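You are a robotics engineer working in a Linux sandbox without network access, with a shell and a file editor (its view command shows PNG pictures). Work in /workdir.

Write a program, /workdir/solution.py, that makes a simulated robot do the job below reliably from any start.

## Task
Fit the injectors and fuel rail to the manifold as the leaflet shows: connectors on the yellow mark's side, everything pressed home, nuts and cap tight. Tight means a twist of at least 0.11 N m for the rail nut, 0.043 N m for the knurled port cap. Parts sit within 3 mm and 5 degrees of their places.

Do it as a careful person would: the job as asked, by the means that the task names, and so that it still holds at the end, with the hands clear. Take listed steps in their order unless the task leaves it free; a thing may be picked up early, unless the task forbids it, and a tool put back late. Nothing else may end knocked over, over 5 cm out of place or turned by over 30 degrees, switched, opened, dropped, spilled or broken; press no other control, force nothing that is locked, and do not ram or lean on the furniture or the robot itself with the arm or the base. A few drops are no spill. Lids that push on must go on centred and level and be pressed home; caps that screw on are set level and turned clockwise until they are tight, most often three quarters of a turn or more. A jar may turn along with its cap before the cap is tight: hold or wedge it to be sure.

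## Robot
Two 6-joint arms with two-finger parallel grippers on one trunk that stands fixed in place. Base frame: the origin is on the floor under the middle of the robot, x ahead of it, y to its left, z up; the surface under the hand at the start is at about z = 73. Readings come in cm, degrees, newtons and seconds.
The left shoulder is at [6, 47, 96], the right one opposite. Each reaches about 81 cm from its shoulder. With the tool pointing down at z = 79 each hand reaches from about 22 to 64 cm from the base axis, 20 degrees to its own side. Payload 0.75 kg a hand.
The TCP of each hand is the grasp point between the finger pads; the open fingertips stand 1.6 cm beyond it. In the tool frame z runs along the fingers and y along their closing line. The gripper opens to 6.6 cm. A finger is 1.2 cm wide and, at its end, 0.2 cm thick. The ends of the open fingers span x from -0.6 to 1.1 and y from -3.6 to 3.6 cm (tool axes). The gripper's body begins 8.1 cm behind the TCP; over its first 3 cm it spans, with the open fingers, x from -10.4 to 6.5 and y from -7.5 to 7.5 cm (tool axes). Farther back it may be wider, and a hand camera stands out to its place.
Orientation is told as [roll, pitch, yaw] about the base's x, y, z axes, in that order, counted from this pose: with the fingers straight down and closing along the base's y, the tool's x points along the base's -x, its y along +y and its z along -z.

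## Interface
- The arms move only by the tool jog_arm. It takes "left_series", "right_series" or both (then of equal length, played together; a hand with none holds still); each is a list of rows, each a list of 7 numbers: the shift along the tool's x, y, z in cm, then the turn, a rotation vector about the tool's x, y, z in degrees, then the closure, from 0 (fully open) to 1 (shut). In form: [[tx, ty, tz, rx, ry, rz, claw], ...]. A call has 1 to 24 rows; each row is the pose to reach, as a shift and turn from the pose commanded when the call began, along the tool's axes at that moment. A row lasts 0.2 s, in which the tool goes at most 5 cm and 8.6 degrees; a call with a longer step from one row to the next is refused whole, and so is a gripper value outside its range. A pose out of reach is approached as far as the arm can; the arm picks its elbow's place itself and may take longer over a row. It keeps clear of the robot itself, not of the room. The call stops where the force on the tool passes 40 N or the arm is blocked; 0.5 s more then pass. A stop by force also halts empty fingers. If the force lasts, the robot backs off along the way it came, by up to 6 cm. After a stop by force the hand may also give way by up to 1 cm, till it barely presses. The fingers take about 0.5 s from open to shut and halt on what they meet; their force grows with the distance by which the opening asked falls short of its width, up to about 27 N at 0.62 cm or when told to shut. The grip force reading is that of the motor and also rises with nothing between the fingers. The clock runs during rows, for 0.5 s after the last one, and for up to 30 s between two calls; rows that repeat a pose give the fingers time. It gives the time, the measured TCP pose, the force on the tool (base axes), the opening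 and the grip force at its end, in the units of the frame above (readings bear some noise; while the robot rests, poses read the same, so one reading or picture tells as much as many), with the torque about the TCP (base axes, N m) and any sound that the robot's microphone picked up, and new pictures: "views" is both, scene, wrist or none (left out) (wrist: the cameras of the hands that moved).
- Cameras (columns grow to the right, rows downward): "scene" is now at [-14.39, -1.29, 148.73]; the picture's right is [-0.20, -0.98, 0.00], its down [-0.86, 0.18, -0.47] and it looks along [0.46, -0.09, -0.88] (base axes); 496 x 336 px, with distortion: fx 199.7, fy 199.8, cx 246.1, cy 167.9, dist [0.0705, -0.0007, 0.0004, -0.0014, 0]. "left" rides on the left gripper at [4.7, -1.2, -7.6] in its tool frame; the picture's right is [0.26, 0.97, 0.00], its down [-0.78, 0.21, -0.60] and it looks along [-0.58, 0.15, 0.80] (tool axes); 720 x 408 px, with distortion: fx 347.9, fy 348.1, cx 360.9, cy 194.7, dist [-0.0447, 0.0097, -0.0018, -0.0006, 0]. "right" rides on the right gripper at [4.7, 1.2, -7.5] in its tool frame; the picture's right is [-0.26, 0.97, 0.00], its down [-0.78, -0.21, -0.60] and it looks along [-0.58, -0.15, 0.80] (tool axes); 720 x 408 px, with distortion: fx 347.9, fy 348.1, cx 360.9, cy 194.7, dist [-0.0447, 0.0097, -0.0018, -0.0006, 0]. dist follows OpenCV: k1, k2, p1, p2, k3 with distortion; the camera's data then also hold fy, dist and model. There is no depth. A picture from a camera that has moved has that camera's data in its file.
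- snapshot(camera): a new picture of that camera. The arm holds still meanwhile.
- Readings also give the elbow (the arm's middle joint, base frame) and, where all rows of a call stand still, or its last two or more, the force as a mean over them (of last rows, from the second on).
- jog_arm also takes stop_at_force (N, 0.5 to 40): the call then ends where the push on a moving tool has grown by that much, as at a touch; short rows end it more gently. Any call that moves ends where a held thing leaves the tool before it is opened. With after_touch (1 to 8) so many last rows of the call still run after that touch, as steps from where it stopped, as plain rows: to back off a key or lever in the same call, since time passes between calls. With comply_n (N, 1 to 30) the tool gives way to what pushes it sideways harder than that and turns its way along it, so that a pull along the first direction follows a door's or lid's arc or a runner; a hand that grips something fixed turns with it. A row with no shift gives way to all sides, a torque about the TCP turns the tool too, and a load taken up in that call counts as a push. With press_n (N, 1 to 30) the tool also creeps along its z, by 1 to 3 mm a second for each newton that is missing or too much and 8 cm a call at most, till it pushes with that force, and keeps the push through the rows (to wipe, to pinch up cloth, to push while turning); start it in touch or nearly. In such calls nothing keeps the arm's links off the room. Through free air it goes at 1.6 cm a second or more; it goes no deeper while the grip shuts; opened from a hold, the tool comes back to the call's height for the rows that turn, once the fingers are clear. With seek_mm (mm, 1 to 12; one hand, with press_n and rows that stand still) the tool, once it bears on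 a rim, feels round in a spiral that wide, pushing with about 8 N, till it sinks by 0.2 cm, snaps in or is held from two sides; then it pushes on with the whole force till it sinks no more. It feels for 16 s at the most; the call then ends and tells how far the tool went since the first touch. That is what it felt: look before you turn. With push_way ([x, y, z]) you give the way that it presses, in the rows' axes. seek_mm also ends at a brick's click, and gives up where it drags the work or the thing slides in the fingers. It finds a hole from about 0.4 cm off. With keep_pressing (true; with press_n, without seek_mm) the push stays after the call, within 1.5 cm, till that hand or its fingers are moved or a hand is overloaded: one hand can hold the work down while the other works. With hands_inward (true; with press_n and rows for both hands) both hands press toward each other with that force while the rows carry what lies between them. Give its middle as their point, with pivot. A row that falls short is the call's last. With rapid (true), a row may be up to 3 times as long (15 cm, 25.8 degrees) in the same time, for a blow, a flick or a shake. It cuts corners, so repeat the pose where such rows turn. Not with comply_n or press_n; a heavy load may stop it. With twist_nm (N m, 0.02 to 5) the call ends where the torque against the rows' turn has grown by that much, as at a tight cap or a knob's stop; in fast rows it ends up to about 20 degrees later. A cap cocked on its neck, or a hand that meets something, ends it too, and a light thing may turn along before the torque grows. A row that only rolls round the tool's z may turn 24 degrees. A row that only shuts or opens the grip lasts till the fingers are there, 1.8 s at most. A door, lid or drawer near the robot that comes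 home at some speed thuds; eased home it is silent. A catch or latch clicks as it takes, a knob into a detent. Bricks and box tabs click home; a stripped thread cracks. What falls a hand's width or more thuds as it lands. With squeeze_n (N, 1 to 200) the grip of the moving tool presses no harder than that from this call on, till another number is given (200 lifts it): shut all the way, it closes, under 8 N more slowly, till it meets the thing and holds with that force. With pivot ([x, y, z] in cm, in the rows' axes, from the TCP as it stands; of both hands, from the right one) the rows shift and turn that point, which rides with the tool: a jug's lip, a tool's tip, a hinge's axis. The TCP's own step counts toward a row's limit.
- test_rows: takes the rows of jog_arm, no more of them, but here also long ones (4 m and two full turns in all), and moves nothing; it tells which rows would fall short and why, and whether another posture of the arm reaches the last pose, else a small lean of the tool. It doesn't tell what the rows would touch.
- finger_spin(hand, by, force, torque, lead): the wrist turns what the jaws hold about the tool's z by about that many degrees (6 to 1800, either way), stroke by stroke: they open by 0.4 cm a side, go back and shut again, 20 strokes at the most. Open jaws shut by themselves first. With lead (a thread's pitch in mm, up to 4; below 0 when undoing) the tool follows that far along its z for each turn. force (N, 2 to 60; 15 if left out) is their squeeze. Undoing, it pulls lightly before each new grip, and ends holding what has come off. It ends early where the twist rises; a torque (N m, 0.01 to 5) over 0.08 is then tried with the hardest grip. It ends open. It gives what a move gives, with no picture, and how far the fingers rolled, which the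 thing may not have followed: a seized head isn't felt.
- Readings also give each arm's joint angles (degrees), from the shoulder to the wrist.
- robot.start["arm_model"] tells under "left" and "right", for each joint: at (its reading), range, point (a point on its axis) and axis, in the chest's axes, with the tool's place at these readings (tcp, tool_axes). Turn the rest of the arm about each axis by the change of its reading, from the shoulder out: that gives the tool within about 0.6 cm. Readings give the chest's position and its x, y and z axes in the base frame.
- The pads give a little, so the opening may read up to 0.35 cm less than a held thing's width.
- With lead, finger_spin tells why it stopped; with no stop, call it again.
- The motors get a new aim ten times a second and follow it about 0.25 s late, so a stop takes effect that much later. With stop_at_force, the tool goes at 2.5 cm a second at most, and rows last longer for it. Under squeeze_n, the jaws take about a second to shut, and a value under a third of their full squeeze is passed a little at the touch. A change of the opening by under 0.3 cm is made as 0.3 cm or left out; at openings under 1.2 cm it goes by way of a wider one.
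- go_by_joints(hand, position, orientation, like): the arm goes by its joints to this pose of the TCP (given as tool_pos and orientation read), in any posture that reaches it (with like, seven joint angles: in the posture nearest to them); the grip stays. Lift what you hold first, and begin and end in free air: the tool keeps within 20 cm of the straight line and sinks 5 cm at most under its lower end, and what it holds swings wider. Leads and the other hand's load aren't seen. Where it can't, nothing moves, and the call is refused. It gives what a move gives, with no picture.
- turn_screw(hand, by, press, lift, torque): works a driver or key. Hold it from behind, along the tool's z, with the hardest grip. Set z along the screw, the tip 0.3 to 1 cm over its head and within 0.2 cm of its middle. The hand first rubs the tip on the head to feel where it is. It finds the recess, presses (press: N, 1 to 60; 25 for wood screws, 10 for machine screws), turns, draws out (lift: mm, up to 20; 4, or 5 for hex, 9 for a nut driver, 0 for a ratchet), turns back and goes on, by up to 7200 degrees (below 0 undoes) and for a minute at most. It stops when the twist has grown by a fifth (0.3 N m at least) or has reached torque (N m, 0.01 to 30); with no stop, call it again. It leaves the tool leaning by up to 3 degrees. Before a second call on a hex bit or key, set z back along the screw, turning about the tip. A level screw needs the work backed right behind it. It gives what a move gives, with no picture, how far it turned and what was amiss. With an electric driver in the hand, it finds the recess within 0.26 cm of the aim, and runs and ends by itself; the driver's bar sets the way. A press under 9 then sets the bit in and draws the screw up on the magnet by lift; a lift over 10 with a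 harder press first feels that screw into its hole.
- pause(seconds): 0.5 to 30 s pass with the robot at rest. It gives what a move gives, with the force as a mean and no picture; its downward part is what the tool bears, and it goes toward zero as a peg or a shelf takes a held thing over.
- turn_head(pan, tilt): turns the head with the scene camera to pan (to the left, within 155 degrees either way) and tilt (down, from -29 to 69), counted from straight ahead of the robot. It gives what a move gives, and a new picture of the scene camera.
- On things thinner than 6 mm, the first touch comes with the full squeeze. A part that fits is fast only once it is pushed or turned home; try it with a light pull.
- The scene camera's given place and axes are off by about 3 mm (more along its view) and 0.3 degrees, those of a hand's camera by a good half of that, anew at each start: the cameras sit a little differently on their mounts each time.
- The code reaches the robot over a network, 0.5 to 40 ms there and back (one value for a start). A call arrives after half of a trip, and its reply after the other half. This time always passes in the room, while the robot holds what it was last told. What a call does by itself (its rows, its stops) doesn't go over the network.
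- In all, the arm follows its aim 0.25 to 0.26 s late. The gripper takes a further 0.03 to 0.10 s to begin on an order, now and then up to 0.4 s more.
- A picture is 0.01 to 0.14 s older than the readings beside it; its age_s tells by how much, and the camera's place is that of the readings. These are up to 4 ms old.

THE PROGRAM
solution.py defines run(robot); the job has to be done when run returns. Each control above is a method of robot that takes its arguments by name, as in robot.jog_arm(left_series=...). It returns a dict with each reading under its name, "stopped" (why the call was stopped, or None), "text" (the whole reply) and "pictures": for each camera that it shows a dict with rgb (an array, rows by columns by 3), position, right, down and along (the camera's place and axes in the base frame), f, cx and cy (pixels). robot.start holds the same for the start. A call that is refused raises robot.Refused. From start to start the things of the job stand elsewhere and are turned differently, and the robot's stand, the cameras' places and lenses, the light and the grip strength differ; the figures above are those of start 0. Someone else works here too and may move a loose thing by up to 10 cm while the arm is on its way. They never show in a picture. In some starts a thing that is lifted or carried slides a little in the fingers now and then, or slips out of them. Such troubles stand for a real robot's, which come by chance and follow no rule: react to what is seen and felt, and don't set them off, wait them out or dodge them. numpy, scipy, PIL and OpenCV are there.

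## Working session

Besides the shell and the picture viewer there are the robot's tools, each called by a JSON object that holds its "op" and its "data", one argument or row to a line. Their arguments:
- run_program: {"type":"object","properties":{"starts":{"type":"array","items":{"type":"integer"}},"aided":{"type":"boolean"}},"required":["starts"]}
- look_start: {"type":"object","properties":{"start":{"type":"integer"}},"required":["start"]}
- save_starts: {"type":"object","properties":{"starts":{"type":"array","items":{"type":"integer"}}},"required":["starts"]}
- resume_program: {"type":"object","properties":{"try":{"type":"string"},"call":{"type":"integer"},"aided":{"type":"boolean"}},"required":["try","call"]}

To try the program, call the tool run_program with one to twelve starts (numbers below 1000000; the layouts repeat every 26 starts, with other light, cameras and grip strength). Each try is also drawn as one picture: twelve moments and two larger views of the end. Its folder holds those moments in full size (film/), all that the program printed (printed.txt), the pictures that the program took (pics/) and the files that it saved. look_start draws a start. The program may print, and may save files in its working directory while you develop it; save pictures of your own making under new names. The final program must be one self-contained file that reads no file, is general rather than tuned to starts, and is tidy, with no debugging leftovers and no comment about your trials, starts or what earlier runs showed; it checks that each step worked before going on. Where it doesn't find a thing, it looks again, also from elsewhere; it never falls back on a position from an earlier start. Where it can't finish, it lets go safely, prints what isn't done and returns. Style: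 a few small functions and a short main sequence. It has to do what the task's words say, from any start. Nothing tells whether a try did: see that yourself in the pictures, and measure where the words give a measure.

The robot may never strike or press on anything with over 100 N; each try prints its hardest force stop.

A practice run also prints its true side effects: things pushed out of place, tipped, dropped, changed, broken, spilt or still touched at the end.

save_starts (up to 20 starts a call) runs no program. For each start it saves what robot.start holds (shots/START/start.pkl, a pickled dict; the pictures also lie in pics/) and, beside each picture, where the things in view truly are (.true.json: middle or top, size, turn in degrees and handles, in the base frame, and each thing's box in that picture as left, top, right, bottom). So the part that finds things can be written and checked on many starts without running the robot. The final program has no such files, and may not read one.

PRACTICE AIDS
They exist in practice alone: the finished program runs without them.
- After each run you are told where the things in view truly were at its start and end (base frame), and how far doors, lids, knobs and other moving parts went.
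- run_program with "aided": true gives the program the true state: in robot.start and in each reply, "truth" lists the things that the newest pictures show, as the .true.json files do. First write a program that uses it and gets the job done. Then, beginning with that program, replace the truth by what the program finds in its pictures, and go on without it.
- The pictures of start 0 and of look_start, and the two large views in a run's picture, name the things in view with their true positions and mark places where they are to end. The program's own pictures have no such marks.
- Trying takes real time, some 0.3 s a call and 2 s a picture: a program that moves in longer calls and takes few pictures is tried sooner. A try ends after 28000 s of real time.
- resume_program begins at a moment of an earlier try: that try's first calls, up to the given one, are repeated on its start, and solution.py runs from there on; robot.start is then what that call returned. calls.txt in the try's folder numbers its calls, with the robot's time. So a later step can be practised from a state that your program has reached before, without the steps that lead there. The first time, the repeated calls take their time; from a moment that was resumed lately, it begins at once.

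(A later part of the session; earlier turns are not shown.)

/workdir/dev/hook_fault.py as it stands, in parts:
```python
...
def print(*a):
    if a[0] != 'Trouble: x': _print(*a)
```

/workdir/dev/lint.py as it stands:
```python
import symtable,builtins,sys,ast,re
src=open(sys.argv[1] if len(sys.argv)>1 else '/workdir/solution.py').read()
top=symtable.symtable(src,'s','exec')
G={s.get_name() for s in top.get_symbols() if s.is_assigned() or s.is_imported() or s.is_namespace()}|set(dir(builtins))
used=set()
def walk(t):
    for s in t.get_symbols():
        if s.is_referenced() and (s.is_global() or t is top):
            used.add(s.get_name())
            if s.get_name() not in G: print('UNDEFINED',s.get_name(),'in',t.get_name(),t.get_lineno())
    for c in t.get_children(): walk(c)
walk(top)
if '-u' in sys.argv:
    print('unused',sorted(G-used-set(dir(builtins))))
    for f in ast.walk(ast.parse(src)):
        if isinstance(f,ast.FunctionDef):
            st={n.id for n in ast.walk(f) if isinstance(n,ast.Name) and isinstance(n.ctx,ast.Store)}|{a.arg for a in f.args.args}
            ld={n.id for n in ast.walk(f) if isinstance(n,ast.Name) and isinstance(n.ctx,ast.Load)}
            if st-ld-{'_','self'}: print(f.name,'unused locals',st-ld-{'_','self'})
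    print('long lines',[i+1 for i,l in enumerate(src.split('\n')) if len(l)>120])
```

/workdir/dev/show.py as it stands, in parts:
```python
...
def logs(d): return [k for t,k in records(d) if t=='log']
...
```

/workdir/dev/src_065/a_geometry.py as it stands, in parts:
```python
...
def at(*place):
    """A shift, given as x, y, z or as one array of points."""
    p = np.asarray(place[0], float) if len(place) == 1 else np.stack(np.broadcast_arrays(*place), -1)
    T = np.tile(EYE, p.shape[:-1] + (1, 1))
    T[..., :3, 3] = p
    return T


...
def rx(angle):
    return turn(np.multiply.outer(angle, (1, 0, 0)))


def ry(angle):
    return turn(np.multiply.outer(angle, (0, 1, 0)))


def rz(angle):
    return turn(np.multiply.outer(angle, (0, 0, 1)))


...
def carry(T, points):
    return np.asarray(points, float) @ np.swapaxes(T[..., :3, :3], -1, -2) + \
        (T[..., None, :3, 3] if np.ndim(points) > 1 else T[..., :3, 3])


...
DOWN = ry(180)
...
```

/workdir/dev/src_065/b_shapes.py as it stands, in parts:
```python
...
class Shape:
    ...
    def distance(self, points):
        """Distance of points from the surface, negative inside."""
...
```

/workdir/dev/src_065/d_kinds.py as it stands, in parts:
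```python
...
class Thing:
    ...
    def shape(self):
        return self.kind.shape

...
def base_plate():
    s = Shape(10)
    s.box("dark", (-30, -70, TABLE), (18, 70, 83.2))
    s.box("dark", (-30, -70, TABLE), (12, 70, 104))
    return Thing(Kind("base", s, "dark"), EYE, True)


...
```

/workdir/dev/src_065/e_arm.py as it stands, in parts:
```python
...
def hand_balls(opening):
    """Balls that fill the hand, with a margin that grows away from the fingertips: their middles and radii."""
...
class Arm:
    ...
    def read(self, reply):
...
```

View /workdir/runs/065_start240/film.png

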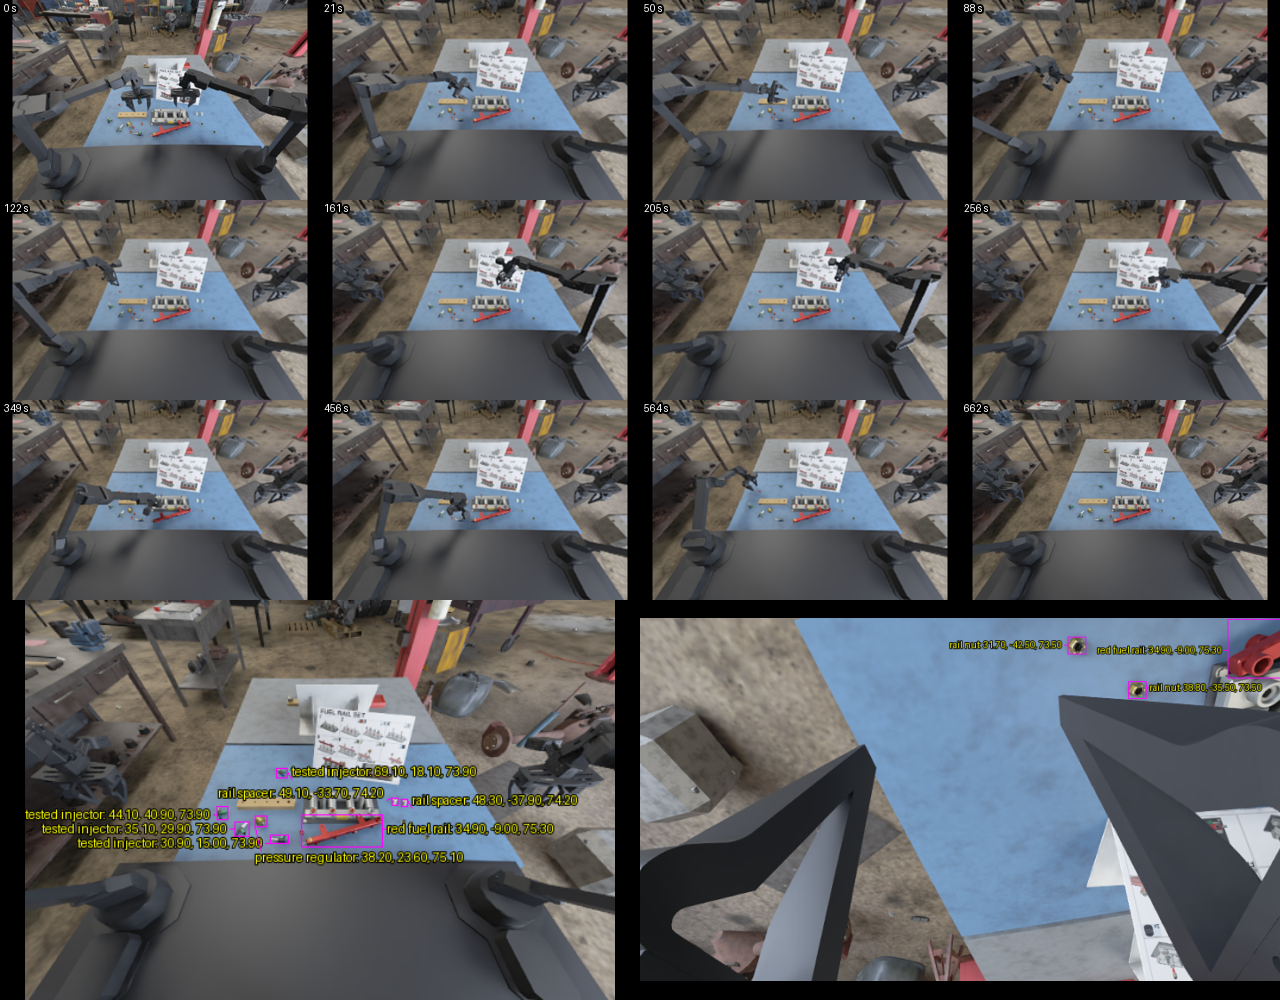

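```bash
cd /workdir; cat dev/t124.py; sed -n '1,3p' runs/065_start240/calls.txt | cut -c1-600; grep -n -i "body\|itself" runs/065_start240/calls.txt | cut -c1-250 | head -20
```

```text
exec(open('/workdir/dev/show.py').read().split("if __name__")[0])
d,a,b=sys.argv[1],int(sys.argv[2]),int(sys.argv[3])
for n,name,kw,rep,extra in logs(d):
    if a<=n<=b and name=='jog_arm':
        s='left' if 'left_series' in kw else 'right'
        print(n,len(kw[s+'_series']),np.array(kw[s+'_series'][-1]).round(1),rep[s+'_tool_pos'],rep[s+'_joint angles'],rep[s+'_contact_force'],rep[s+'_wrist_torque'],rep[s+'_grip_width'],(rep['stopped'] or '')[:20])
1 3.6 s jog_arm
2 6.8 s jog_arm
3 7.9 s turn_head
```

```bash
cd /workdir; cat dev/go.sh; ls dev | head -200 | tr '\n' ' '; echo; cat dev/dbg.py 2>/dev/null | head -150; grep -n "def base_plate" -A14 src/d_kinds.py; cat src/f_bench.py
```

```text
#!/bin/bash
# go.sh [run call [steps]]
cd /workdir; python3 dev/build.py dev/devtail.py
if [ -n "$3" ]; then echo "STATE['steps']=$3" >> solution.py; fi
python3 -m py_compile solution.py; python3 dev/lint.py
if [ -n "$1" ]; then ls /workdir/runs/$1*/ck_$2.pkl | tee dev/resume.txt; fi
P.pkl P2.pkl Tinj0.pkl Tinj1.pkl ba.py base0.py build.py calls.py caps.pkl check.pkl d.sh devtail.py e40.py e41.py e42.py e43.py ed.py endtilt.py env.py exp_jam.py final.py final_055.py final_065.py firstck.py go.sh hand.pkl hand32.pkl hard.sh hook_drop.py hook_fault.py hook_tumble.py hooks.py hover.pkl hyp0.pkl hyp1.pkl inj.pkl ins0.pkl ins1.pkl insp.pkl kin.py lib.py lint.py mkcheck.py mkhand.py mkhover.py mkinsp.py mkseat.py mktumble.py n.sh rail.pkl reg.pkl replay.py resume.txt run1.py seat.pkl show.py slips.py src_029 src_030 src_032 src_034 src_036 src_036b src_038 src_039 src_040 src_042 src_049 src_052 src_054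 src_055 src_063 src_065 src_old t1.py t10.py t100.py t101.py t102.py t103.py t104.py t105.py t106.py t11.py t110.py t111.py t112.py t113.py t114.py t115.py t116.py t117.py t118.py t119.py t12.py t120.py t121.py t122.py t123.py t124.py t13.py t130.py t14.py t15.py t16.py t17.py t18.py t19.py t2.py t20.py t21.py t22.py t23.py t24.py t25.py t26.py t27.py t28.py t29.py t3.py t30.py t31.py t32.py t33.py t34.py t35.py t36.py t4.py t40.py t41.py t42.py t43.py t44.py t45.py t46.py t5.py t50.py t51.py t52.py t53.py t54.py t55.py t56.py t57.py t58.py t59.py t6.py t60.py t61.py t62.py t63.py t64.py t65.py t66.py t67.py t68.py t69.py t7.py t70.py t71.py t72.py t73.py t74.py t75.py t76.py t77.py t78.py t79.py t8.py t80.py t81.py t82.py t83.py t84.py t85.py t86.py t87.py t88.py t89.py t9.py t90.py t91.py t92.py t93.py t94.py t95.py t96.py t97.py t98.py t99.py track.py tumble.pkl verify.py vis0.py x1.py x2.py x3.py zoom.py 
117:def base_plate():
118-    s = Shape(10)
119-    s.box("dark", (-30, -70, TABLE), (18, 70, 83.2))
120-    s.box("dark", (-30, -70, TABLE), (12, 70, 104))
121-    return Thing(Kind("base", s, "dark"), EYE, True)
122-
123-
124-def clearance(things, points, radii, cap=3.0, floor=TABLE):
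125-    """The least gap, up to cap, between the table or the things and each set of balls."""
126-    if len(points) > 500:
127-        return np.concatenate([clearance(things, half, radii, cap, floor) for half in np.array_split(points, 2)])
128-    gaps = np.minimum(points[..., 2] - floor, cap + radii)
129-    columns = np.moveaxis(points, -1, 0).copy()
130-    low, high = columns - (cap + radii), columns + (cap + radii)
131-    for thing in things:


# ---------------------------------------------------------------- getting to know the bench

class Bench:
    """The robot, its arms and all that it knows to be on the table."""

    def __init__(self, robot):
        self.robot, self.things, self.sounds = robot, [base_plate()], []
        self.arms = [Arm(robot, side, self.things, self.sounds) for side in ("left", "right")]
        self.table = None       # the bounds of the table top
        self.busy = None        # the arm that is over the table
        self.work = None        # the part that is being fitted

    def all(self, kind):
        return [thing for thing in self.things if thing.kind is kind]

    def others(self, thing):
        return [other for other in self.things if other is not thing]

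    @property
    def manifold(self):
        return self.all(MANIFOLD)[0]

    @property
    def has_snapped(self):
        """Whether the part that is being fitted was heard to snap home, and not to pop out since."""
        heard = " ".join(self.sounds)
        return heard.rfind("snap") > heard.rfind("pop")

    def inset(self, points):
        """How far each point lies inside the table's edge."""
        return np.minimum(points[..., :2] - self.table[0], self.table[1] - points[..., :2]).min(-1)

    def use(self, arm):
        """Only one arm is over the table at a time."""
        if self.busy not in (None, arm):
            self.busy.park()
        self.busy = arm
        return arm

    def overview(self):
        """Find the big things with the head's camera."""
        for arm in self.arms:
            arm.park()
        for pan, tilt in ((0, 50), (-12, 44), (12, 56)):
            views = [View(self.robot.turn_head(pan=pan, tilt=tilt)["pictures"]["scene"])]
            T, match = find_manifold(views)
            if match > 0.56:
                self.things.append(Thing(MANIFOLD, T, True))
                self.things.append(Thing(LEAFLET, find_leaflet(views, self.manifold), True))
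                note("overview", T[:3, 3], match, self.things[-1].pose[:3, 3])
                self.table = find_table(views[0])
                return
        raise Trouble("the manifold was not found")

    def calibrate(self, arm):
        """Look at the manifold in many postures, to learn where the hand truly is."""
        self.use(arm)
        targets = carry(self.manifold.pose, grid((2,), (0, 6 * arm.sign), (4,)).T)
        postures = arm.joints(np.concatenate([arm.viewpoints(target, 30, 6) for target in targets]))
        q = postures * (1, 1, 1, 1.5, 1.5, 0.7)
        novelty, views = 1000 - apart(q, np.median(q, 0)), []
        for _ in range(18):
            k = novelty.argmax()
            novelty = np.minimum(novelty, apart(q, q[k]))
            for view in arm.views_from(arm.forward(postures[k], arm.errors)):
                if not views:
                    arm.fit_mount([arm.snap()])
                arm.sight(view, self.manifold)
                views.append(view)
            if len(arm.sightings) == 9:
                break
        else:
            raise Trouble(f"the {arm.side} camera does not make out the manifold")
        note(arm.side, len(views), arm.errors[:12])
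        for view in views:
            view.pose = arm.forward(view.q, arm.errors) @ arm.mount
        return views

    def scan(self, arm):
        """Pictures that show this arm's half of the table twice over."""
        self.use(arm)
        cells = grid(np.arange(23, 78, 3), np.arange(0, 62, 3) * arm.sign, (TABLE + 1,)).T
        cells = cells[(apart(cells[:, :2], arm.shoulder[:2]) < 78) & (self.inset(cells) > -4)]
        cells = RANDOM.permutation(cells[clearance(self.things, cells[:, None], np.zeros(1)) > 0.5])
        poses = np.concatenate([arm.viewpoints(cell, 34) for cell in cells[::9]])
        eyes = carry(poses, arm.mount[None, :3, 3])
        sights = arm.camera.sees(carry(inv(poses), cells)) & (apart(cells, eyes) < 50) & (unit(eyes - cells) @ UP > 0.5)
        views, counts = [], np.zeros(len(cells))
        for _ in range(12):
            gains = sights @ np.select([counts == 0, counts == 1], [1, 0.4])
            k = gains.argmax()
            if gains[k] < 5:
                break
            for view in arm.views_from(poses[k]):
                views.append(view)
                counts += sights[k] & ~hidden(cells, view.eye, self.things)
            sights[apart(poses[:, :3, 3], poses[k, :3, 3]) < 6] = False
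        return views

    def survey(self):
        self.overview()
        views = [view for arm in self.arms for view in self.calibrate(arm) + self.scan(arm)]
        for kind in LOOSE:
            find(kind, views, self.things)

    def look(self, point, distance, thing=None, count=2):
        """Close pictures of a point, and of the thing there, from different sides and by the nearest arm."""
        for arm in sorted(self.arms, key=lambda a: apart(a.shoulder, point) - 12 * (a is self.busy)):
            poses = arm.viewpoints(point, distance)
            eyes = carry(poses, arm.mount[:3, 3])
            clear = np.array([not hidden(point[None], eye, self.others(thing), 0.4)[0] for eye in eyes], bool)
            if clear.sum() > 3 or len(poses) > 20:
                break
        else:
            return self.look(point, distance + 5, thing, count) if distance < 40 else []
        self.use(arm)
        rays, views = unit(eyes - point), []
        cost = 100 * (1 - rays[:, 2]) + 200 * ~clear
        if thing:
            cost -= 300 * arm.camera.sees(carry(inv(poses) @ thing.pose, thing.shape.probes)).mean(1)
        for _ in range(count):
            k = (cost + 0.3 * np.abs(arm.joints(poses) - arm.q).max(1)).argmin()
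            views += arm.views_from(poses[k])
            cost += 300 * np.maximum(0.6 - apart(rays, rays[k]), 0)
        return views

    def inspect(self, thing):
        """Look closely at a loose thing to learn its pose; tells whether it is there."""
        kind, fits = thing.kind, []
        views = self.look(thing.middle, 14 + 0.5 * kind.size, thing)
        while len(fits) < 3 and all(score < 0.3 for _, score in fits):
            fits.append(locate(kind, views, carry(thing.pose, kind.patch.mean(0)), self.others(thing)))
        T, score = max(fits, key=score_of)
        if score > 0.19:
            thing.pose = orient_cap(views, T, self.others(thing)) if kind is CAP else T
        note("inspect", kind.name, np.array([f[1] for f in fits]), T[:3, 3], tilt_of(thing.pose), tell(thing))
        return score > 0.19

    def seek(self, kind, near):
        """A loose thing of this kind; one that is not where it was is sought nearby, then all over the table."""
        views, mistakes = [], []
        for _ in range(5):
            if all(thing.fitted for thing in self.all(kind)):
                views = views or [view for arm in self.arms for view in self.scan(arm)]
                find(kind, views, self.things, mistakes[1:])
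            loose = [thing for thing in self.all(kind) if not thing.fitted]
            if not loose:
                break
            thing = min(loose, key=lambda t: (t.setbacks, t is not self.work, apart(t.middle, near)))
            if self.inspect(thing):
                return thing
            self.things.remove(thing)
            find(kind, self.look(np.r_[thing.middle[:2], TABLE + 1], 30, count=3), self.things, mistakes)
            mistakes.append(thing)
        raise Trouble(f"no loose {kind.name} was found")
```

```bash
cd /workdir; cat dev/devtail.py; cat dev/build.py; grep -n "RANDOM =" src/*; sed -n '60,300p' runs/065_start240/calls.txt | awk '{printf "%s:%s:%s ", $1,$2,$4}' | head -c 3000
```

```text
import pickle, time, traceback, os, json
np.set_printoptions(precision=2, suppress=True, linewidth=200)
cv2.setNumThreads(1)
CALLS, CROPS, TRUTH, STATE = [0], [], [], dict(pages=0)
NOTES, OUT = open('notes.txt', 'w'), open('out.pkl', 'wb')
def note(*a):
    a = [round(float(x), 2) if isinstance(x, (float, np.floating)) else x for x in a]
    NOTES.write(' '.join(map(str, [f"[{CALLS[0]}]", *a])) + '\n'); NOTES.flush()
class Spy:
    def __init__(s, robot): s._r = robot; s.start = robot.start; s.Refused = robot.Refused
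    def __getattr__(s, name):
        f = getattr(s._r, name)
        def call(**kw):
            try: rep = f(**kw)
            finally: CALLS[0] += 1
            extra = [l for l in rep['text'].split('\n') if not l.startswith(('left_', 'right_', 'chest', 'head', 'clock', 'truth', 'taken')) and 'joints allow' not in l and 'stops so far' not in l]
            pickle.dump(('log', (CALLS[0], name, kw, {k: v for k, v in rep.items() if k not in ('pictures', 'text') and (k != 'truth' or name == 'snapshot')}, extra)), OUT)
            if (extra or rep.get('stopped')) and 'torque grew' not in str(rep.get('stopped')): note('   !', name, ' | '.join(extra).replace('the commanded pose is now the measured one', '')[:300])
            if 'truth' in rep: TRUTH[:] = rep['truth']
            if CALLS[0] > STATE.get('limit', 2600): raise SystemError('call limit')
            return rep
        return call
def tell(thing):
    c = carry(thing.pose, thing.shape.corners); c = (c.min(0) + c.max(0)) / 2
    ts = [t for t in TRUTH if t['name'].endswith(thing.kind.name)]
    if not ts: return ''
    t = min(ts, key=lambda t: apart(t['centre'], c))
    return f"| true {t['centre'][:2]} z {t['foot_top_z']} tilt {t['tilt']} yaw {t['yaw']:.0f} mine-true {(c - t['centre']).round(1)}"
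def peek(arm, thing):
    if not TRUTH: return ''
    arm.snap(); return tell(thing)
def feel(arm, start, home):
    r = arm.reply; D = arm.pose @ inv(start)
    return f"({yaw_of(D):.0f} w{arm.width:.2f} M{np.array(r[arm.side + '_wrist_torque'])[2]:.2f} d{apart(carry(D, home[:3, 3])[:2], home[:2, 3]):.2f}{'*' if r['stopped'] else ''})"
def crop(v, P, cm, items, label, size=200):
    u = v.project(np.array(P, float)[None])[0]; scale = size / 2 / (cm * v.focus[0] / apart(P, v.eye))
    M = np.array([[scale, 0, size / 2 - scale * u[0]], [0, scale, size / 2 - scale * u[1]]])
    im = cv2.warpAffine(v.rgb, M, (size, size), flags=cv2.INTER_CUBIC)
    for shape, T, blockers in items:
        for p in v.outline(shape, T, blockers)[1]:
            cv2.circle(im, tuple((16 * (M @ np.r_[p, 1])).astype(int)), 8, (255, 0, 255), -1, cv2.LINE_AA, 4)
    cv2.putText(im, f'{CALLS[0]} {label}', (2, 11), 0, 0.4, (255, 255, 0), 1, cv2.LINE_AA)
    return im
def keep_crop(view, thing, label):
    CROPS.append(crop(view, thing.middle, min(0.6 * thing.kind.size + 0.8, 9), [(thing.shape, thing.pose, ())], label))
    if len(CROPS) == 45: flush_crops()
def flush_crops():
    if CROPS:
        ims = CROPS + [0 * CROPS[0]] * (-len(CROPS) % 9)
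        cv2.imwrite(f"fits{STATE['pages']}.jpg", np.vstack([np.hstack(ims[i:i + 9]) for i in range(0, len(ims), 9)])[..., ::-1], [1, 90])
        STATE['pages'] += 1; CROPS.clear()
_sense_grip = sense_grip
def sense_grip(arm, view):
    r = _sense_grip(arm, view); keep_crop(view, arm.held, 'hand'); return r
_snap = Arm.snap
def snap(self):
    v = _snap(self)
    d = {k: x for k, x in v.__dict__.items() if k not in ('smooth', 'colours')}
    d.update(call=CALLS[0], tool=self.pose, mount=self.mount, width=self.width, side=self.side, grip=self.grip, held=self.held and self.held.kind.name,
             things=[(t.kind.name, t.pose, t.fitted) for t in self.things], truth=list(TRUTH))
    d['rgb'] = cv2.imencode('.jpg', d['rgb'][..., ::-1], [cv2.IMWRITE_JPEG_QUALITY, 93, cv2.IMWRITE_JPEG_SAMPLING_FACTOR, cv2.IMWRITE_JPEG_SAMPLING_FACTOR_444])[1]; d['free'] = cv2.imencode('.png', d['free'])[1]
    pickle.dump(('view', d), OUT); OUT.flush()
    return v
Arm.snap = snap
KINDS = {k.name: k for k in LOOSE + (MANIFOLD, LEAFLET, base_plate().kind)}
def checkpoint(b, label, **extra):
    things = b.things + [b.work] * (b.work is not None and b.work not in b.things)
    st = dict(call=CALLS[0], things=[dict(t.__dict__, kind=t.kind.name) for t in things], n=len(b.things), busy=b.busy and b.busy.side, extra=extra, sounds=b.sounds, table=b.table,
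              work=b.work and things.index(b.work), random=RANDOM.bit_generator.state, count=STATE['count'],
              arms=[dict({k: v for k, v in a.__dict__.items() if k not in ('robot', 'things', 'held', 'reply', 'sounds', 'camera')}, held=a.held and b.things.index(a.held)) for a in b.arms])
    pickle.dump(st, open(f'ck_{CALLS[0]}.pkl', 'wb')); note('CHECKPOINT', label, 'cpu', round(time.process_time()))
def restore(b, robot):
    st = pickle.load(open(open('/workdir/dev/resume.txt').read().strip(), 'rb')); CALLS[0] = st['call']
    b.robot = robot; b.table = st.get('table', st['things'][1]['pose'][:2, 3] + np.array([(-21, -59), (45, 59)])); things = []; b.sounds = st['sounds']; RANDOM.bit_generator.state = st['random']
    for d in st['things']:
        t = Thing(KINDS[d['kind']], d['pose']); t.__dict__.update(d, kind=t.kind); things.append(t)
    b.arms, b.things, b.work = [], things[:st['n']], st['work'] and things[st['work']]
    for d in st['arms']:
        a = Arm.__new__(Arm); a.__dict__.update(d); a.robot, a.things, a.sounds = robot, b.things, b.sounds
        a.held = d['held'] and b.things[d['held']]; a.read(robot.start); b.arms.append(a)
        a.camera = View(robot._r.snapshot(camera=a.side)['pictures'][a.side]); CALLS[0] += 1; a.camera.pose = a.mount; a.camera.free = a.camera.without(finger_hulls(WIDE), EYE)
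    b.busy = next((a for a in b.arms if a.side == st['busy']), None)
    STATE.update(skip=st['count'], work=b.work, trouble=st['extra'].get('trouble'))
_persist, _recover, _run = persist, recover, run
def recover(b, step, seat):
    checkpoint(b, 'trouble', trouble=True); _recover(b, step, seat)
def persist(b, action, step, seat):
    STATE['count'] = STATE.get('count', 0) + 1
    if STATE['count'] < STATE.get('skip', 0): return True
    if STATE['count'] >= STATE.get('skip', 0) + STATE.get('steps', 99): raise SystemError('enough')
    def act(b, step, seat):
        if STATE.pop('trouble', None): b.work = STATE['work']; raise Trouble('resumed')
        action(b, step, seat)
    if not STATE.get('trouble') and (action is fit or STATE['count'] == 1): checkpoint(b, 'before ' + step.kind.name)
    return _persist(b, act, step, seat)
def run(robot):
    robot = Spy(robot)
    try:
        if robot.start['clock'] > 0:
            Bench.__init__, Bench.survey = restore, lambda b: None
        _run(robot)
    except Exception:
        note(traceback.format_exc()[-1500:]); print(traceback.format_exc()[-300:])
    flush_crops(); OUT.flush()
    note('cpu', time.process_time())
import glob,sys
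src=''.join(open(f).read() for f in sorted(glob.glob('/workdir/src/[a-y]_*.py')))
for f in sys.argv[1:]: src+=open(f).read()
open('/workdir/solution.py','w').write(src)
src/a_geometry.py:20:RANDOM = np.random.default_rng(0)
60:122.3:jog_arm 61:125.6:jog_arm 62:126.6:pause 63:126.7:snapshot 64:128.8:jog_arm 65:132.0:jog_arm 66:133.0:pause 67:133.0:snapshot 68:134.1:pause 69:134.1:snapshot 70:138.8:jog_arm 71:139.8:pause 72:139.8:snapshot 73:145.4:jog_arm 74:150.6:jog_arm 75:151.6:pause 76:151.6:snapshot 77:155.3:jog_arm 78:156.4:pause 79:156.4:snapshot 80:161.2:jog_arm 81:165.4:jog_arm 82:166.4:pause 83:166.4:snapshot 84:168.9:jog_arm 85:169.9:pause 86:169.9:snapshot 87:175.0:jog_arm 88:179.7:jog_arm 89:180.8:pause 90:180.8:snapshot 91:183.2:jog_arm 92:184.2:pause 93:184.3:snapshot 94:186.9:jog_arm 95:187.9:pause 96:187.9:snapshot 97:193.1:jog_arm 98:197.5:jog_arm 99:198.5:pause 100:198.5:snapshot 101:199.9:jog_arm 102:200.9:pause 103:200.9:snapshot 104:204.7:jog_arm 105:208.4:jog_arm 106:209.4:pause 107:209.5:snapshot 108:214.8:jog_arm 109:215.9:pause 110:215.9:snapshot 111:218.3:jog_arm 112:219.3:pause 113:219.3:snapshot 114:224.7:jog_arm 115:225.7:pause 116:225.7:snapshot 117:230.5:jog_arm 118:235.0:jog_arm 119:236.1:pause 120:236.1:snapshot 121:240.3:jog_arm 122:241.3:pause 123:241.3:snapshot 124:243.1:jog_arm 125:244.1:pause 126:244.1:snapshot 127:247.7:jog_arm 128:251.0:jog_arm 129:252.1:pause 130:252.1:snapshot 131:256.4:jog_arm 132:257.5:pause 133:257.5:snapshot 134:262.7:jog_arm 135:263.7:pause 136:263.7:snapshot 137:297.3:jog_arm 138:301.0:jog_arm 139:302.1:pause 140:302.1:snapshot 141:304.2:jog_arm 142:305.3:pause 143:305.3:snapshot 144:309.6:jog_arm 145:312.8:jog_arm 146:313.8:pause 147:313.8:snapshot 148:314.8:jog_arm 149:315.8:pause 150:315.9:snapshot 151:316.9:jog_arm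 152:318.2:jog_arm 153:320.4:jog_arm 154:321.5:jog_arm 155:322.5:pause 156:322.6:snapshot 157:326.1:jog_arm 158:327.1:pause 159:327.1:snapshot 160:328.3:jog_arm 161:329.6:jog_arm 162:330.7:pause 163:330.7:snapshot 164:332.4:jog_arm 165:333.8:jog_arm 166:335.1:jog_arm 167:336.4:jog_arm 168:337.8:jog_arm 169:339.5:jog_arm 170:340.6:pause 171:340.6:snapshot 172:342.1:jog_arm 173:343.2:jog_arm 174:344.4:jog_arm 175:345.5:jog_arm 176:347.1:jog_arm 177:348.7:jog_arm 178:350.0:jog_arm 179:351.3:jog_arm 180:352.3:pause 181:352.4:snapshot 182:353.9:jog_arm 183:354.9:jog_arm 184:356.2:jog_arm 185:357.6:jog_arm 186:358.5:jog_arm 187:359.7:jog_arm 188:360.8:jog_arm 189:361.9:jog_arm 190:363.1:jog_arm 191:364.2:jog_arm 192:365.4:jog_arm 193:366.5:jog_arm 194:367.9:jog_arm 195:369.5:jog_arm 196:370.5:pause 197:370.6:snapshot 198:372.5:jog_arm 199:373.6:pause 200:373.6:snapshot 201:375.6:jog_arm 202:376.7:pause 203:376.7:snapshot 204:378.8:jog_arm 205:379.9:pause 206:379.9:snapshot 207:383.0:jog_arm 208:384.1:pause 209:384.1:snapshot 210:385.3:jog_arm 211:386.3:pause 212:386.4:snapshot 213:387.2:jog_arm 214:388.5:jog_arm 215:389.9:jog_arm 216:391.2:jog_arm 217:392.5:jog_arm 218:394.7:jog_arm 219:395.8:jog_arm 220:396.8:pause 221:396.9:snapshot 222:398.0:jog_arm 223:403.3:jog_arm 224:404.4:pause 225:404.4:snapshot 226:405.5:jog_arm 227:406.9:jog_arm 228:408.2:jog_arm 229:409.6:jog_arm 230:410.6:pause 231:
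```

```bash
cd /workdir; dev/go.sh; echo "STATE['steps']=8" >> solution.py
```

```text
(no output)
```

{"op": "run_program", "data": {
  "starts": [240],
  "aided": true
}}

```text
start 240: the program ran to its end; ended at 731 s after 478 calls; force stops 0; side effects: none; picture: runs/066_start240/film.png
truly, at the start (base frame, cm): orange injector seal middle [39.3, 13.5, 73.5], turned -103.0 degrees; orange injector seal middle [61.5, 37.4, 73.5], turned -31.0 degrees; orange injector seal middle [32.3, 21.4, 73.5], turned 105.0 degrees; orange injector seal middle [36.2, 20.2, 73.5], turned 68.0 degrees; rail spacer middle [49.1, -33.7, 74.2], turned 15.0 degrees; rail spacer middle [48.3, -37.9, 74.2], turned -171.0 degrees; red fuel rail middle [34.9, -9.0, 75.3], turned -72.0 degrees; tested injector middle [44.1, 40.9, 73.9], turned 94.0 degrees; tested injector middle [69.1, 18.1, 73.9], turned 107.0 degrees; tested injector middle [35.1, 29.9, 73.9], turned 43.0 degrees; tested injector middle [30.9, 15.0, 73.9], turned 150.0 degrees; rail nut middle [38.8, -35.5, 73.5], turned 61.0 degrees; rail nut middle [31.7, -42.5, 73.5], turned -134.0 degrees; pressure regulator middle [38.2, 23.6, 75.1], turned -131.0 degrees; knurled port cap middle [54.2, -19.5, 73.8], turned 89.0 degrees; drilled board middle [48.0, 22.5, 74.2], turned -90.0 degrees
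truly, at the end (base frame, cm): orange injector seal middle [41.5, 2.0, 77.3], turned -7.0 degrees; orange injector seal middle [41.5, -14.0, 77.3], turned -30.0 degrees; orange injector seal middle [41.5, -22.0, 77.3], turned -148.0 degrees; orange injector seal middle [41.5, -6.0, 77.4], turned -52.0 degrees; rail spacer middle [49.1, -33.7, 74.2], turned 15.0 degrees; rail spacer middle [48.3, -37.9, 74.2], turned -171.0 degrees; red fuel rail middle [34.9, -9.0, 75.3], turned -72.0 degrees; tested injector middle [44.1, 40.9, 73.9], turned 94.0 degrees; tested injector middle [69.1, 18.1, 73.9], turned 107.0 degrees; tested injector middle [35.1, 29.9, 73.9], turned 43.0 degrees; tested injector middle [30.9, 15.0, 73.9], turned 150.0 degrees; pressure regulator middle [38.2, 23.6, 75.1], turned -131.0 degrees; knurled port cap middle [28.6, -18.9, 73.8], turned 84.0 degrees; leaflet middle [73.6, -19.7, 86.3], turned -102.0 degrees
Trouble: the fingers missed the seal
    ~~~~~~~^^^^^^^^^^^^^^^^^^^^^^^^
  File "solution.py", line 2201, in persist
    if STATE['count'] >= STATE.get('skip', 0) + STATE.get('steps', 99): raise SystemError('enough')
                                                                        ^^^^^^^^^^^^^^^^^^^^^^^^^^^
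SystemError: enough
```

```bash
cd /workdir; cp dev/final_065.py solution.py; grep -n "plan\|TROUBLE\|CHECKP\|  !\|drag\|DONE" runs/066_start240/notes.txt | cut -c1-220 | head -50; sed -n '300,422p' runs/065_start240/calls.txt | awk '{printf "%s:%s:%s ", $1,$2,substr($4,1,1)}'; ls runs/065_start240/pics | tail -30 | tr '\n' ' '
```

```text
12:[132] CHECKPOINT before nut cpu 48
14:[138] plan drag 315.0 4.0 0.52
19:[150] drag [ 1.23 -0.32  0.  ] [-12.7  -2.    9.3]
21:[157] plan cap right relay cost 0.09 3.13 pitch 7.5 top False hold w1.55s0.0
32:[182] CHECKPOINT before seal cpu 52
34:[189] plan seal left direct cost 0.0 1.55 pitch 22.5 top True hold w1.85s0.0
61:[243] DONE seal | true [41.5, 2.0] z [76.8, 77.9] tilt 0 yaw -7 mine-true [ 0.7 -0.1 -0. ]
62:[243] CHECKPOINT before seal cpu 55
64:[249] plan seal left direct cost 0.0 1.78 pitch 30.0 top True hold w1.85s0.0
91:[307] DONE seal | true [41.5, -6.0] z [76.8, 77.9] tilt 1 yaw -52 mine-true [ 0.8 -0.1 -0.1]
92:[307] CHECKPOINT before seal cpu 57
94:[313] plan seal left direct cost 0.0 3.54 pitch 37.5 top True hold w1.85s0.0
99:[324] TROUBLE the fingers missed the seal
100:[324] CHECKPOINT trouble cpu 58
102:[333] plan seal left direct cost 0.1 3.54 pitch 37.5 top True hold w1.85s0.0
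129:[395] DONE seal | true [41.5, -14.0] z [76.8, 77.9] tilt 0 yaw -30 mine-true [ 0.9 -0.1 -0. ]
130:[395] CHECKPOINT before seal cpu 61
134:[417] plan seal right direct cost 1.73 1.88 pitch 37.5 top True hold w1.85s0.0
162:[478] DONE seal | true [41.5, -22.0] z [76.8, 77.9] tilt 0 yaw -148 mine-true [ 1.  -0.1 -0. ]
300:502.3:j 301:503.3:p 302:503.3:s 303:504.9:j 304:506.0:j 305:507.1:j 306:508.3:j 307:509.4:j 308:510.6:j 309:512.1:j 310:513.4:j 311:517.4:j 312:521.3:j 313:525.5:j 314:526.5:p 315:526.6:s 316:528.2:j 317:529.1:j 318:530.4:j 319:531.8:j 320:533.1:j 321:534.1:j 322:535.2:j 323:536.4:j 324:537.5:j 325:538.6:j 326:539.8:j 327:540.9:j 328:542.3:j 329:543.5:j 330:545.4:j 331:546.5:p 332:546.5:s 333:548.2:j 334:549.3:p 335:549.3:s 336:554.4:j 337:559.0:j 338:560.0:p 339:560.0:s 340:562.8:j 341:563.8:p 342:563.8:s 343:569.5:j 344:570.6:p 345:570.6:s 346:571.8:j 347:572.8:p 348:572.9:s 349:573.9:j 350:575.2:j 351:577.4:j 352:578.7:j 353:579.7:p 354:579.8:s 355:584.5:j 356:588.8:j 357:589.9:p 358:589.9:s 359:590.8:j 360:591.9:j 361:593.1:j 362:594.3:j 363:595.4:p 364:595.4:s 365:596.7:j 366:597.4:j 367:598.8:j 368:600.0:j 369:601.0:p 370:601.0:s 371:602.3:j 372:603.5:j 373:605.9:j 374:606.9:p 375:606.9:s 376:608.6:j 377:609.8:j 378:610.8:j 379:611.8:p 380:611.8:s 381:613.3:j 382:614.5:j 383:615.7:j 384:616.8:j 385:617.8:p 386:617.8:s 387:618.9:j 388:620.1:j 389:621.3:j 390:622.3:p 391:622.3:s 392:623.8:j 393:625.2:j 394:626.6:j 395:627.5:j 396:628.5:p 397:628.6:s 398:629.5:j 399:630.6:j 400:632.0:j 401:633.0:p 402:633.1:s 403:634.6:j 404:635.7:j 405:637.3:j 406:638.3:p 407:638.4:s 408:640.0:j 409:641.4:j 410:645.2:j 411:646.2:p 412:646.3:s 413:647.8:j 414:649.1:j 415:650.4:j 416:651.4:j 417:652.7:j 418:654.0:j 419:655.4:j 420:656.9:j 421:657.9:j 422:662.2:j 383_left.json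 383_left.png 386_left.json 386_left.png 389_left.json 389_left.png 395_left.json 395_left.png 399_left.json 399_left.png 406_left.json 406_left.png 412_left.json 412_left.png 417_left.json 417_left.png 422_left.json 422_left.png 428_left.json 428_left.png 433_left.json 433_left.png 440_left.json 440_left.png 445_left.json 445_left.png 450_left.json 450_left.png 455_left.json 455_left.png 
```

```bash
cd /workdir; cat > solution.py <<'EOF'
def run(robot):
    print(robot.start['text'])
    raise SystemError("probe only")
EOF
python3 - <<'EOF'
import glob,json,numpy as np
fs=sorted(glob.glob('/workdir/runs/065_start240/pics/*_left.json'))[-16:]
for f in fs:
    d=json.load(open(f)); print(f[-14:], {k:d[k] for k in d if k in('position','along','right')})
EOF
```

```text
/379_left.json {'position': [60.39, 35.32, 88.56], 'right': [0.6972, -0.716, 0.0332], 'along': [-0.0423, -0.0873, -0.9952]}
/383_left.json {'position': [61.93, 46.63, 84.12], 'right': [0.994, -0.0237, -0.1066], 'along': [-0.0881, -0.7512, -0.6543]}
/386_left.json {'position': [51.82, 30.99, 83.49], 'right': [-0.4712, 0.8809, -0.043], 'along': [0.8423, 0.435, -0.3183]}
/389_left.json {'position': [53.7, 31.58, 80.85], 'right': [-0.4698, 0.8822, -0.033], 'along': [0.8394, 0.4348, -0.3262]}
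/395_left.json {'position': [54.71, 31.68, 81.99], 'right': [-0.4763, 0.8786, -0.0336], 'along': [0.8409, 0.444, -0.3093]}
/399_left.json {'position': [23.58, -5.28, 82.37], 'right': [0.9707, 0.2396, 0.0167], 'along': [0.2247, -0.881, -0.4163]}
/406_left.json {'position': [23.27, -6.1, 83.13], 'right': [0.8698, 0.4934, 0.0031], 'along': [0.4583, -0.8057, -0.3754]}
/412_left.json {'position': [23.32, -6.0, 83.35], 'right': [0.9355, 0.3534, 0.0003], 'along': [0.3185, -0.8428, -0.4338]}
/417_left.json {'position': [23.35, -2.24, 84.89], 'right': [0.9538, 0.3005, -0.0073], 'along': [0.2672, -0.8585, -0.4377]}
/422_left.json {'position': [22.59, -3.5, 83.93], 'right': [0.9427, 0.3336, 0.0006], 'along': [0.2977, -0.8402, -0.4533]}
/428_left.json {'position': [23.06, -3.17, 83.35], 'right': [0.9653, 0.2613, -0.0054], 'along': [0.2296, -0.8577, -0.46]}
/433_left.json {'position': [24.63, -1.48, 84.87], 'right': [0.9928, 0.118, -0.0169], 'along': [0.0968, -0.8807, -0.4636]}
/440_left.json {'position': [23.42, -2.59, 82.37], 'right': [0.971, 0.237, -0.0298], 'along': [0.202, -0.881, -0.4277]}
/445_left.json {'position': [22.34, -3.5, 84.12], 'right': [0.8796, 0.4756, -0.0095], 'along': [0.4267, -0.7978, -0.426]}
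/450_left.json {'position': [24.7, -1.61, 84.6], 'right': [0.9995, 0.0131, -0.0256], 'along': [-0.0003, -0.8852, -0.4651]}
/455_left.json {'position': [33.06, 14.1, 83.33], 'right': [0.9763, -0.1912, -0.1017], 'along': [-0.2165, -0.8693, -0.4444]}
```

{"op": "resume_program", "data": {
  "try": "065_start240",
  "call": 360
}}

```text
start 240: the program crashed; ended at 592 s after 0 calls; force stops 0; side effects: w seal is still touched; picture: runs/067_start240/film.png
truly, at the start (base frame, cm): orange injector seal middle [39.3, 13.5, 73.5], turned -103.0 degrees; orange injector seal middle [61.5, 37.4, 73.5], turned -31.0 degrees; orange injector seal middle [32.3, 21.4, 73.5], turned 105.0 degrees; orange injector seal middle [36.2, 20.2, 73.5], turned 68.0 degrees; rail spacer middle [49.1, -33.7, 74.2], turned 15.0 degrees; rail spacer middle [48.3, -37.9, 74.2], turned -171.0 degrees; red fuel rail middle [34.9, -9.0, 75.3], turned -72.0 degrees; tested injector middle [44.1, 40.9, 73.9], turned 94.0 degrees; tested injector middle [69.1, 18.1, 73.9], turned 107.0 degrees; tested injector middle [35.1, 29.9, 73.9], turned 43.0 degrees; tested injector middle [30.9, 15.0, 73.9], turned 150.0 degrees; rail nut middle [38.8, -35.5, 73.5], turned 61.0 degrees; rail nut middle [31.7, -42.5, 73.5], turned -134.0 degrees; pressure regulator middle [38.2, 23.6, 75.1], turned -131.0 degrees; knurled port cap middle [54.2, -19.5, 73.8], turned 89.0 degrees; drilled board middle [48.0, 22.5, 74.2], turned -90.0 degrees
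truly, at the end (base frame, cm): orange injector seal middle [41.5, 2.0, 77.4], turned -173.0 degrees; orange injector seal middle [26.7, -13.1, 77.8], turned -137.0 degrees; orange injector seal middle [41.5, -14.0, 77.3], turned 144.0 degrees; orange injector seal middle [41.5, -6.0, 77.4], turned -51.0 degrees; rail spacer middle [49.1, -33.7, 74.2], turned 15.0 degrees; rail spacer middle [48.3, -37.9, 74.2], turned -171.0 degrees; red fuel rail middle [34.9, -9.0, 75.3], turned -72.0 degrees; tested injector middle [69.1, 18.1, 73.9], turned 107.0 degrees; tested injector middle [35.1, 29.9, 73.9], turned 43.0 degrees; tested injector middle [30.9, 15.0, 73.9], turned 150.0 degrees; rail nut middle [38.8, -35.5, 73.5], turned 61.0 degrees; rail nut middle [31.7, -42.5, 73.5], turned -134.0 degrees; pressure regulator middle [38.2, 23.6, 75.1], turned -131.0 degrees; drilled board middle [48.0, 22.5, 74.2], turned -90.0 degrees
clock: 591.9
left_tool_pos: [25.24, -13.45, 78.35]
left_orientation: [8.7, -28.9, -93.8]
left_contact_force: [0.7, -2.7, 3.6]
left_wrist_torque: [0.34, 0.04, -0.07]
left_grip_width: 1.7
left_grip_force: 4.5
left_joint angles: [71.6, 51.4, 0.0, 67.4, 4.4, 31.3, -23.1]
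left_elbow: [14.61, 21.2, 110.1]
left hand out of reach, approached as far as the arm can: row 3 (row 3: the arm would meet the robot's body; short by 0.5 cm and 0.0 degrees)
right_tool_pos: [25.65, -54.62, 102.8]
right_orientation: [1.9, -0.5, 1.9]
right_contact_force: [7.9, -1.9, 1.8]
right_wrist_torque: [-0.19, -0.17, -0.01]
right_grip_width: 6.6
right_grip_force: 0.0
right_joint angles: [-23.0, -27.7, 0.0, 122.6, 1.9, 85.5, -25.1]
right_elbow: [-2.01, -43.6, 125.33]
left joints allow a turn about the tool's z of: [0.0, -140.0]
chest position: [0.01, 0.0, 96.01]
chest axes: [[1.0, 0.0, 0.0], [0.0, 1.0, 0.0], [0.0, 0.0, 1.0]]
head pan, tilt: [0.0, 50.1]
Traceback (most recent call last):
  File "solution.py", line 3, in run
    raise SystemError("probe only")
SystemError: probe only
```

```bash
cd /workdir; cp dev/final_065.py solution.py
```

```text
(no output)
```

```bash
cd /workdir; grep -h "would meet\|itself" runs/*/notes.txt | sed 's/.*(\(row [0-9]*\): /(/' | cut -c1-70 | sed 's/;.*//' | sort | uniq -c | sort -rn | head; grep -c "would meet" runs/*/notes.txt | grep -v ":0"; sed -n 1,40p dev/show.py; ls runs/*/out.pkl | wc -l; du -sh runs
```

```text
     75 (the arm would meet the robot's body
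runs/029_start22/notes.txt:1
runs/029_start26/notes.txt:8
runs/034_start17/notes.txt:3
runs/034_start8/notes.txt:7
runs/038_start50/notes.txt:20
runs/039_start55/notes.txt:3
runs/039_start66/notes.txt:1
runs/041_start69/notes.txt:14
runs/049_start107/notes.txt:3
runs/064_start225/notes.txt:15
exec(open('/workdir/dev/lib.py').read())
def records(d):
    f=open(f'/workdir/runs/{d}/out.pkl','rb')
    while True:
        try: yield pickle.load(f)
        except Exception: return
def toview(k):
    v=View.__new__(View);v.__dict__.update(k);v.rgb=cv2.imdecode(k['rgb'],1)[...,::-1].copy();v.free=cv2.imdecode(k['free'],0);return v
def kept(d,calls=None): return [toview(k) for t,k in records(d) if t=='view' and (calls is None or k['call'] in calls)]
def logs(d): return [k for t,k in records(d) if t=='log']
KINDS={k.name:k for k in LOOSE+(MANIFOLD,LEAFLET,base_plate().kind)}
def things_of(v): return [Thing(KINDS[n],T,f) for n,T,f in v.things]
def load_ck(path):
    st=pickle.load(open(path,'rb'));things=[]
    for d in st['things']:
        t=Thing(KINDS[d['kind']],d['pose']);t.__dict__.update(d,kind=t.kind);things.append(t)
    arms=[]
    for d in st['arms']:
        a=Arm.__new__(Arm);a.__dict__.update(d);a.things=things;a.held=d['held'] and things[d['held']];arms.append(a)
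    return things,arms
if __name__=='__main__':
    want=[]
    for a in sys.argv[2:]:
        if a.isdigit(): want.append(int(a))
        elif a[0].isdigit(): x,y=a.split('-');want+=range(int(x),int(y)+1)
    full='full' in sys.argv
    ims=[]
    for v in kept(sys.argv[1],want):
            cx=400 if v.side=='left' else 320
            im=v.rgb
            if 'model' in sys.argv: im=draw(v,[(t.shape,t.pose) for t in things_of(v)[3:] if apart(t.middle,v.eye)<35],1)
            im=(im if full else cv2.resize(im[20:260,cx-140:cx+140],None,fx=1.15,fy=1.15,interpolation=cv2.INTER_CUBIC)).copy()
            cv2.putText(im,str(v.call),(2,14),0,0.5,(255,255,0),1,cv2.LINE_AA);ims.append(im)
    n=2 if full else 5
    ims+=[0*ims[0]]*(-len(ims)%n if len(ims)>n else 0)
    cv2.imwrite('v/o.jpg',np.vstack([np.hstack(ims[i:i+n]) for i in range(0,len(ims),n)])[...,::-1],[1,88])
183
16G	runs
```

```bash
cd /workdir; cat > dev/t140.py <<'EOF'
exec(open('/workdir/dev/show.py').read().split("if __name__")[0])
import glob,os,re
from multiprocessing import Pool
def one(d):
    out=[]
    for n,name,kw,rep,extra in logs(d):
        if name!='jog_arm': continue
        s='left' if 'left_series' in kw else 'right'
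        txt=' '.join(extra)
        out.append((d,n,s,rep[s+'_tool_pos'],rep[s+'_orientation'],rep[s+'_elbow'],rep[s+'_joint angles'],rep[s+'_grip_width'],len(kw[s+'_series']),txt if 'out of reach' in txt else ''))
    return out
ds=[os.path.basename(os.path.dirname(p)) for p in sorted(glob.glob('/workdir/runs/*/out.pkl'))]
with Pool(4) as p: res=sum(p.map(one,ds),[])
pickle.dump(res,open('/workdir/dev/poses.pkl','wb'))
print(len(res))
EOF
nproc; time python3 dev/t140.py
cat > dev/t141.py <<'EOF'
exec(open('/workdir/dev/show.py').read().split("if __name__")[0])
import re
res=pickle.load(open('/workdir/dev/poses.pkl','rb'))
for d,n,s,p,o,e,j,w,rows,txt in res:
    if 'would meet' in txt:
        T=at(p)@rz(o[2])@ry(o[1])@rx(o[0])@DOWN
        pts,r=hand_balls(round(w,1)); P=carry(T,pts)
        gap=base_plate().shape.distance(P)-r; k=gap.argmin()
        print(d,n,s[0],np.round(p,1),'elb',np.round(e,0),'wrist',carry(T,(0,0,-20)).round(1),'w',w,'gap %.1f'%gap[k],pts[k].round(0),P[k].round(1),rows,re.sub(r'.*arm can: ','',txt).replace("the arm would meet the robot's body",'')[-45:])
EOF
python3 dev/t141.py
```

```text
2multiprocessing.pool.RemoteTraceback: 
"""
Traceback (most recent call last):
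  File "/workdir/dev/t140.py", line 6, in one
    for n,name,kw,rep,extra in logs(d):
                               ~~~~^^^
  File "<string>", line 10, in logs
ValueError: too many values to unpack (expected 2)
"""

The above exception was the direct cause of the following exception:

Traceback (most recent call last):
  File "/workdir/dev/t140.py", line 13, in <module>
    with Pool(4) as p: res=sum(p.map(one,ds),[])
                               ~~~~~^^^^^^^^
ValueError: too many values to unpack (expected 2)

real	0m8.958s
user	0m12.159s
sys	0m1.969s
Traceback (most recent call last):
  File "/workdir/dev/t141.py", line 3, in <module>
    res=pickle.load(open('/workdir/dev/poses.pkl','rb'))
                    ~~~~^^^^^^^^^^^^^^^^^^^^^^^^^^^^^^^
FileNotFoundError: [Errno 2] No such file or directory: '/workdir/dev/poses.pkl'
```

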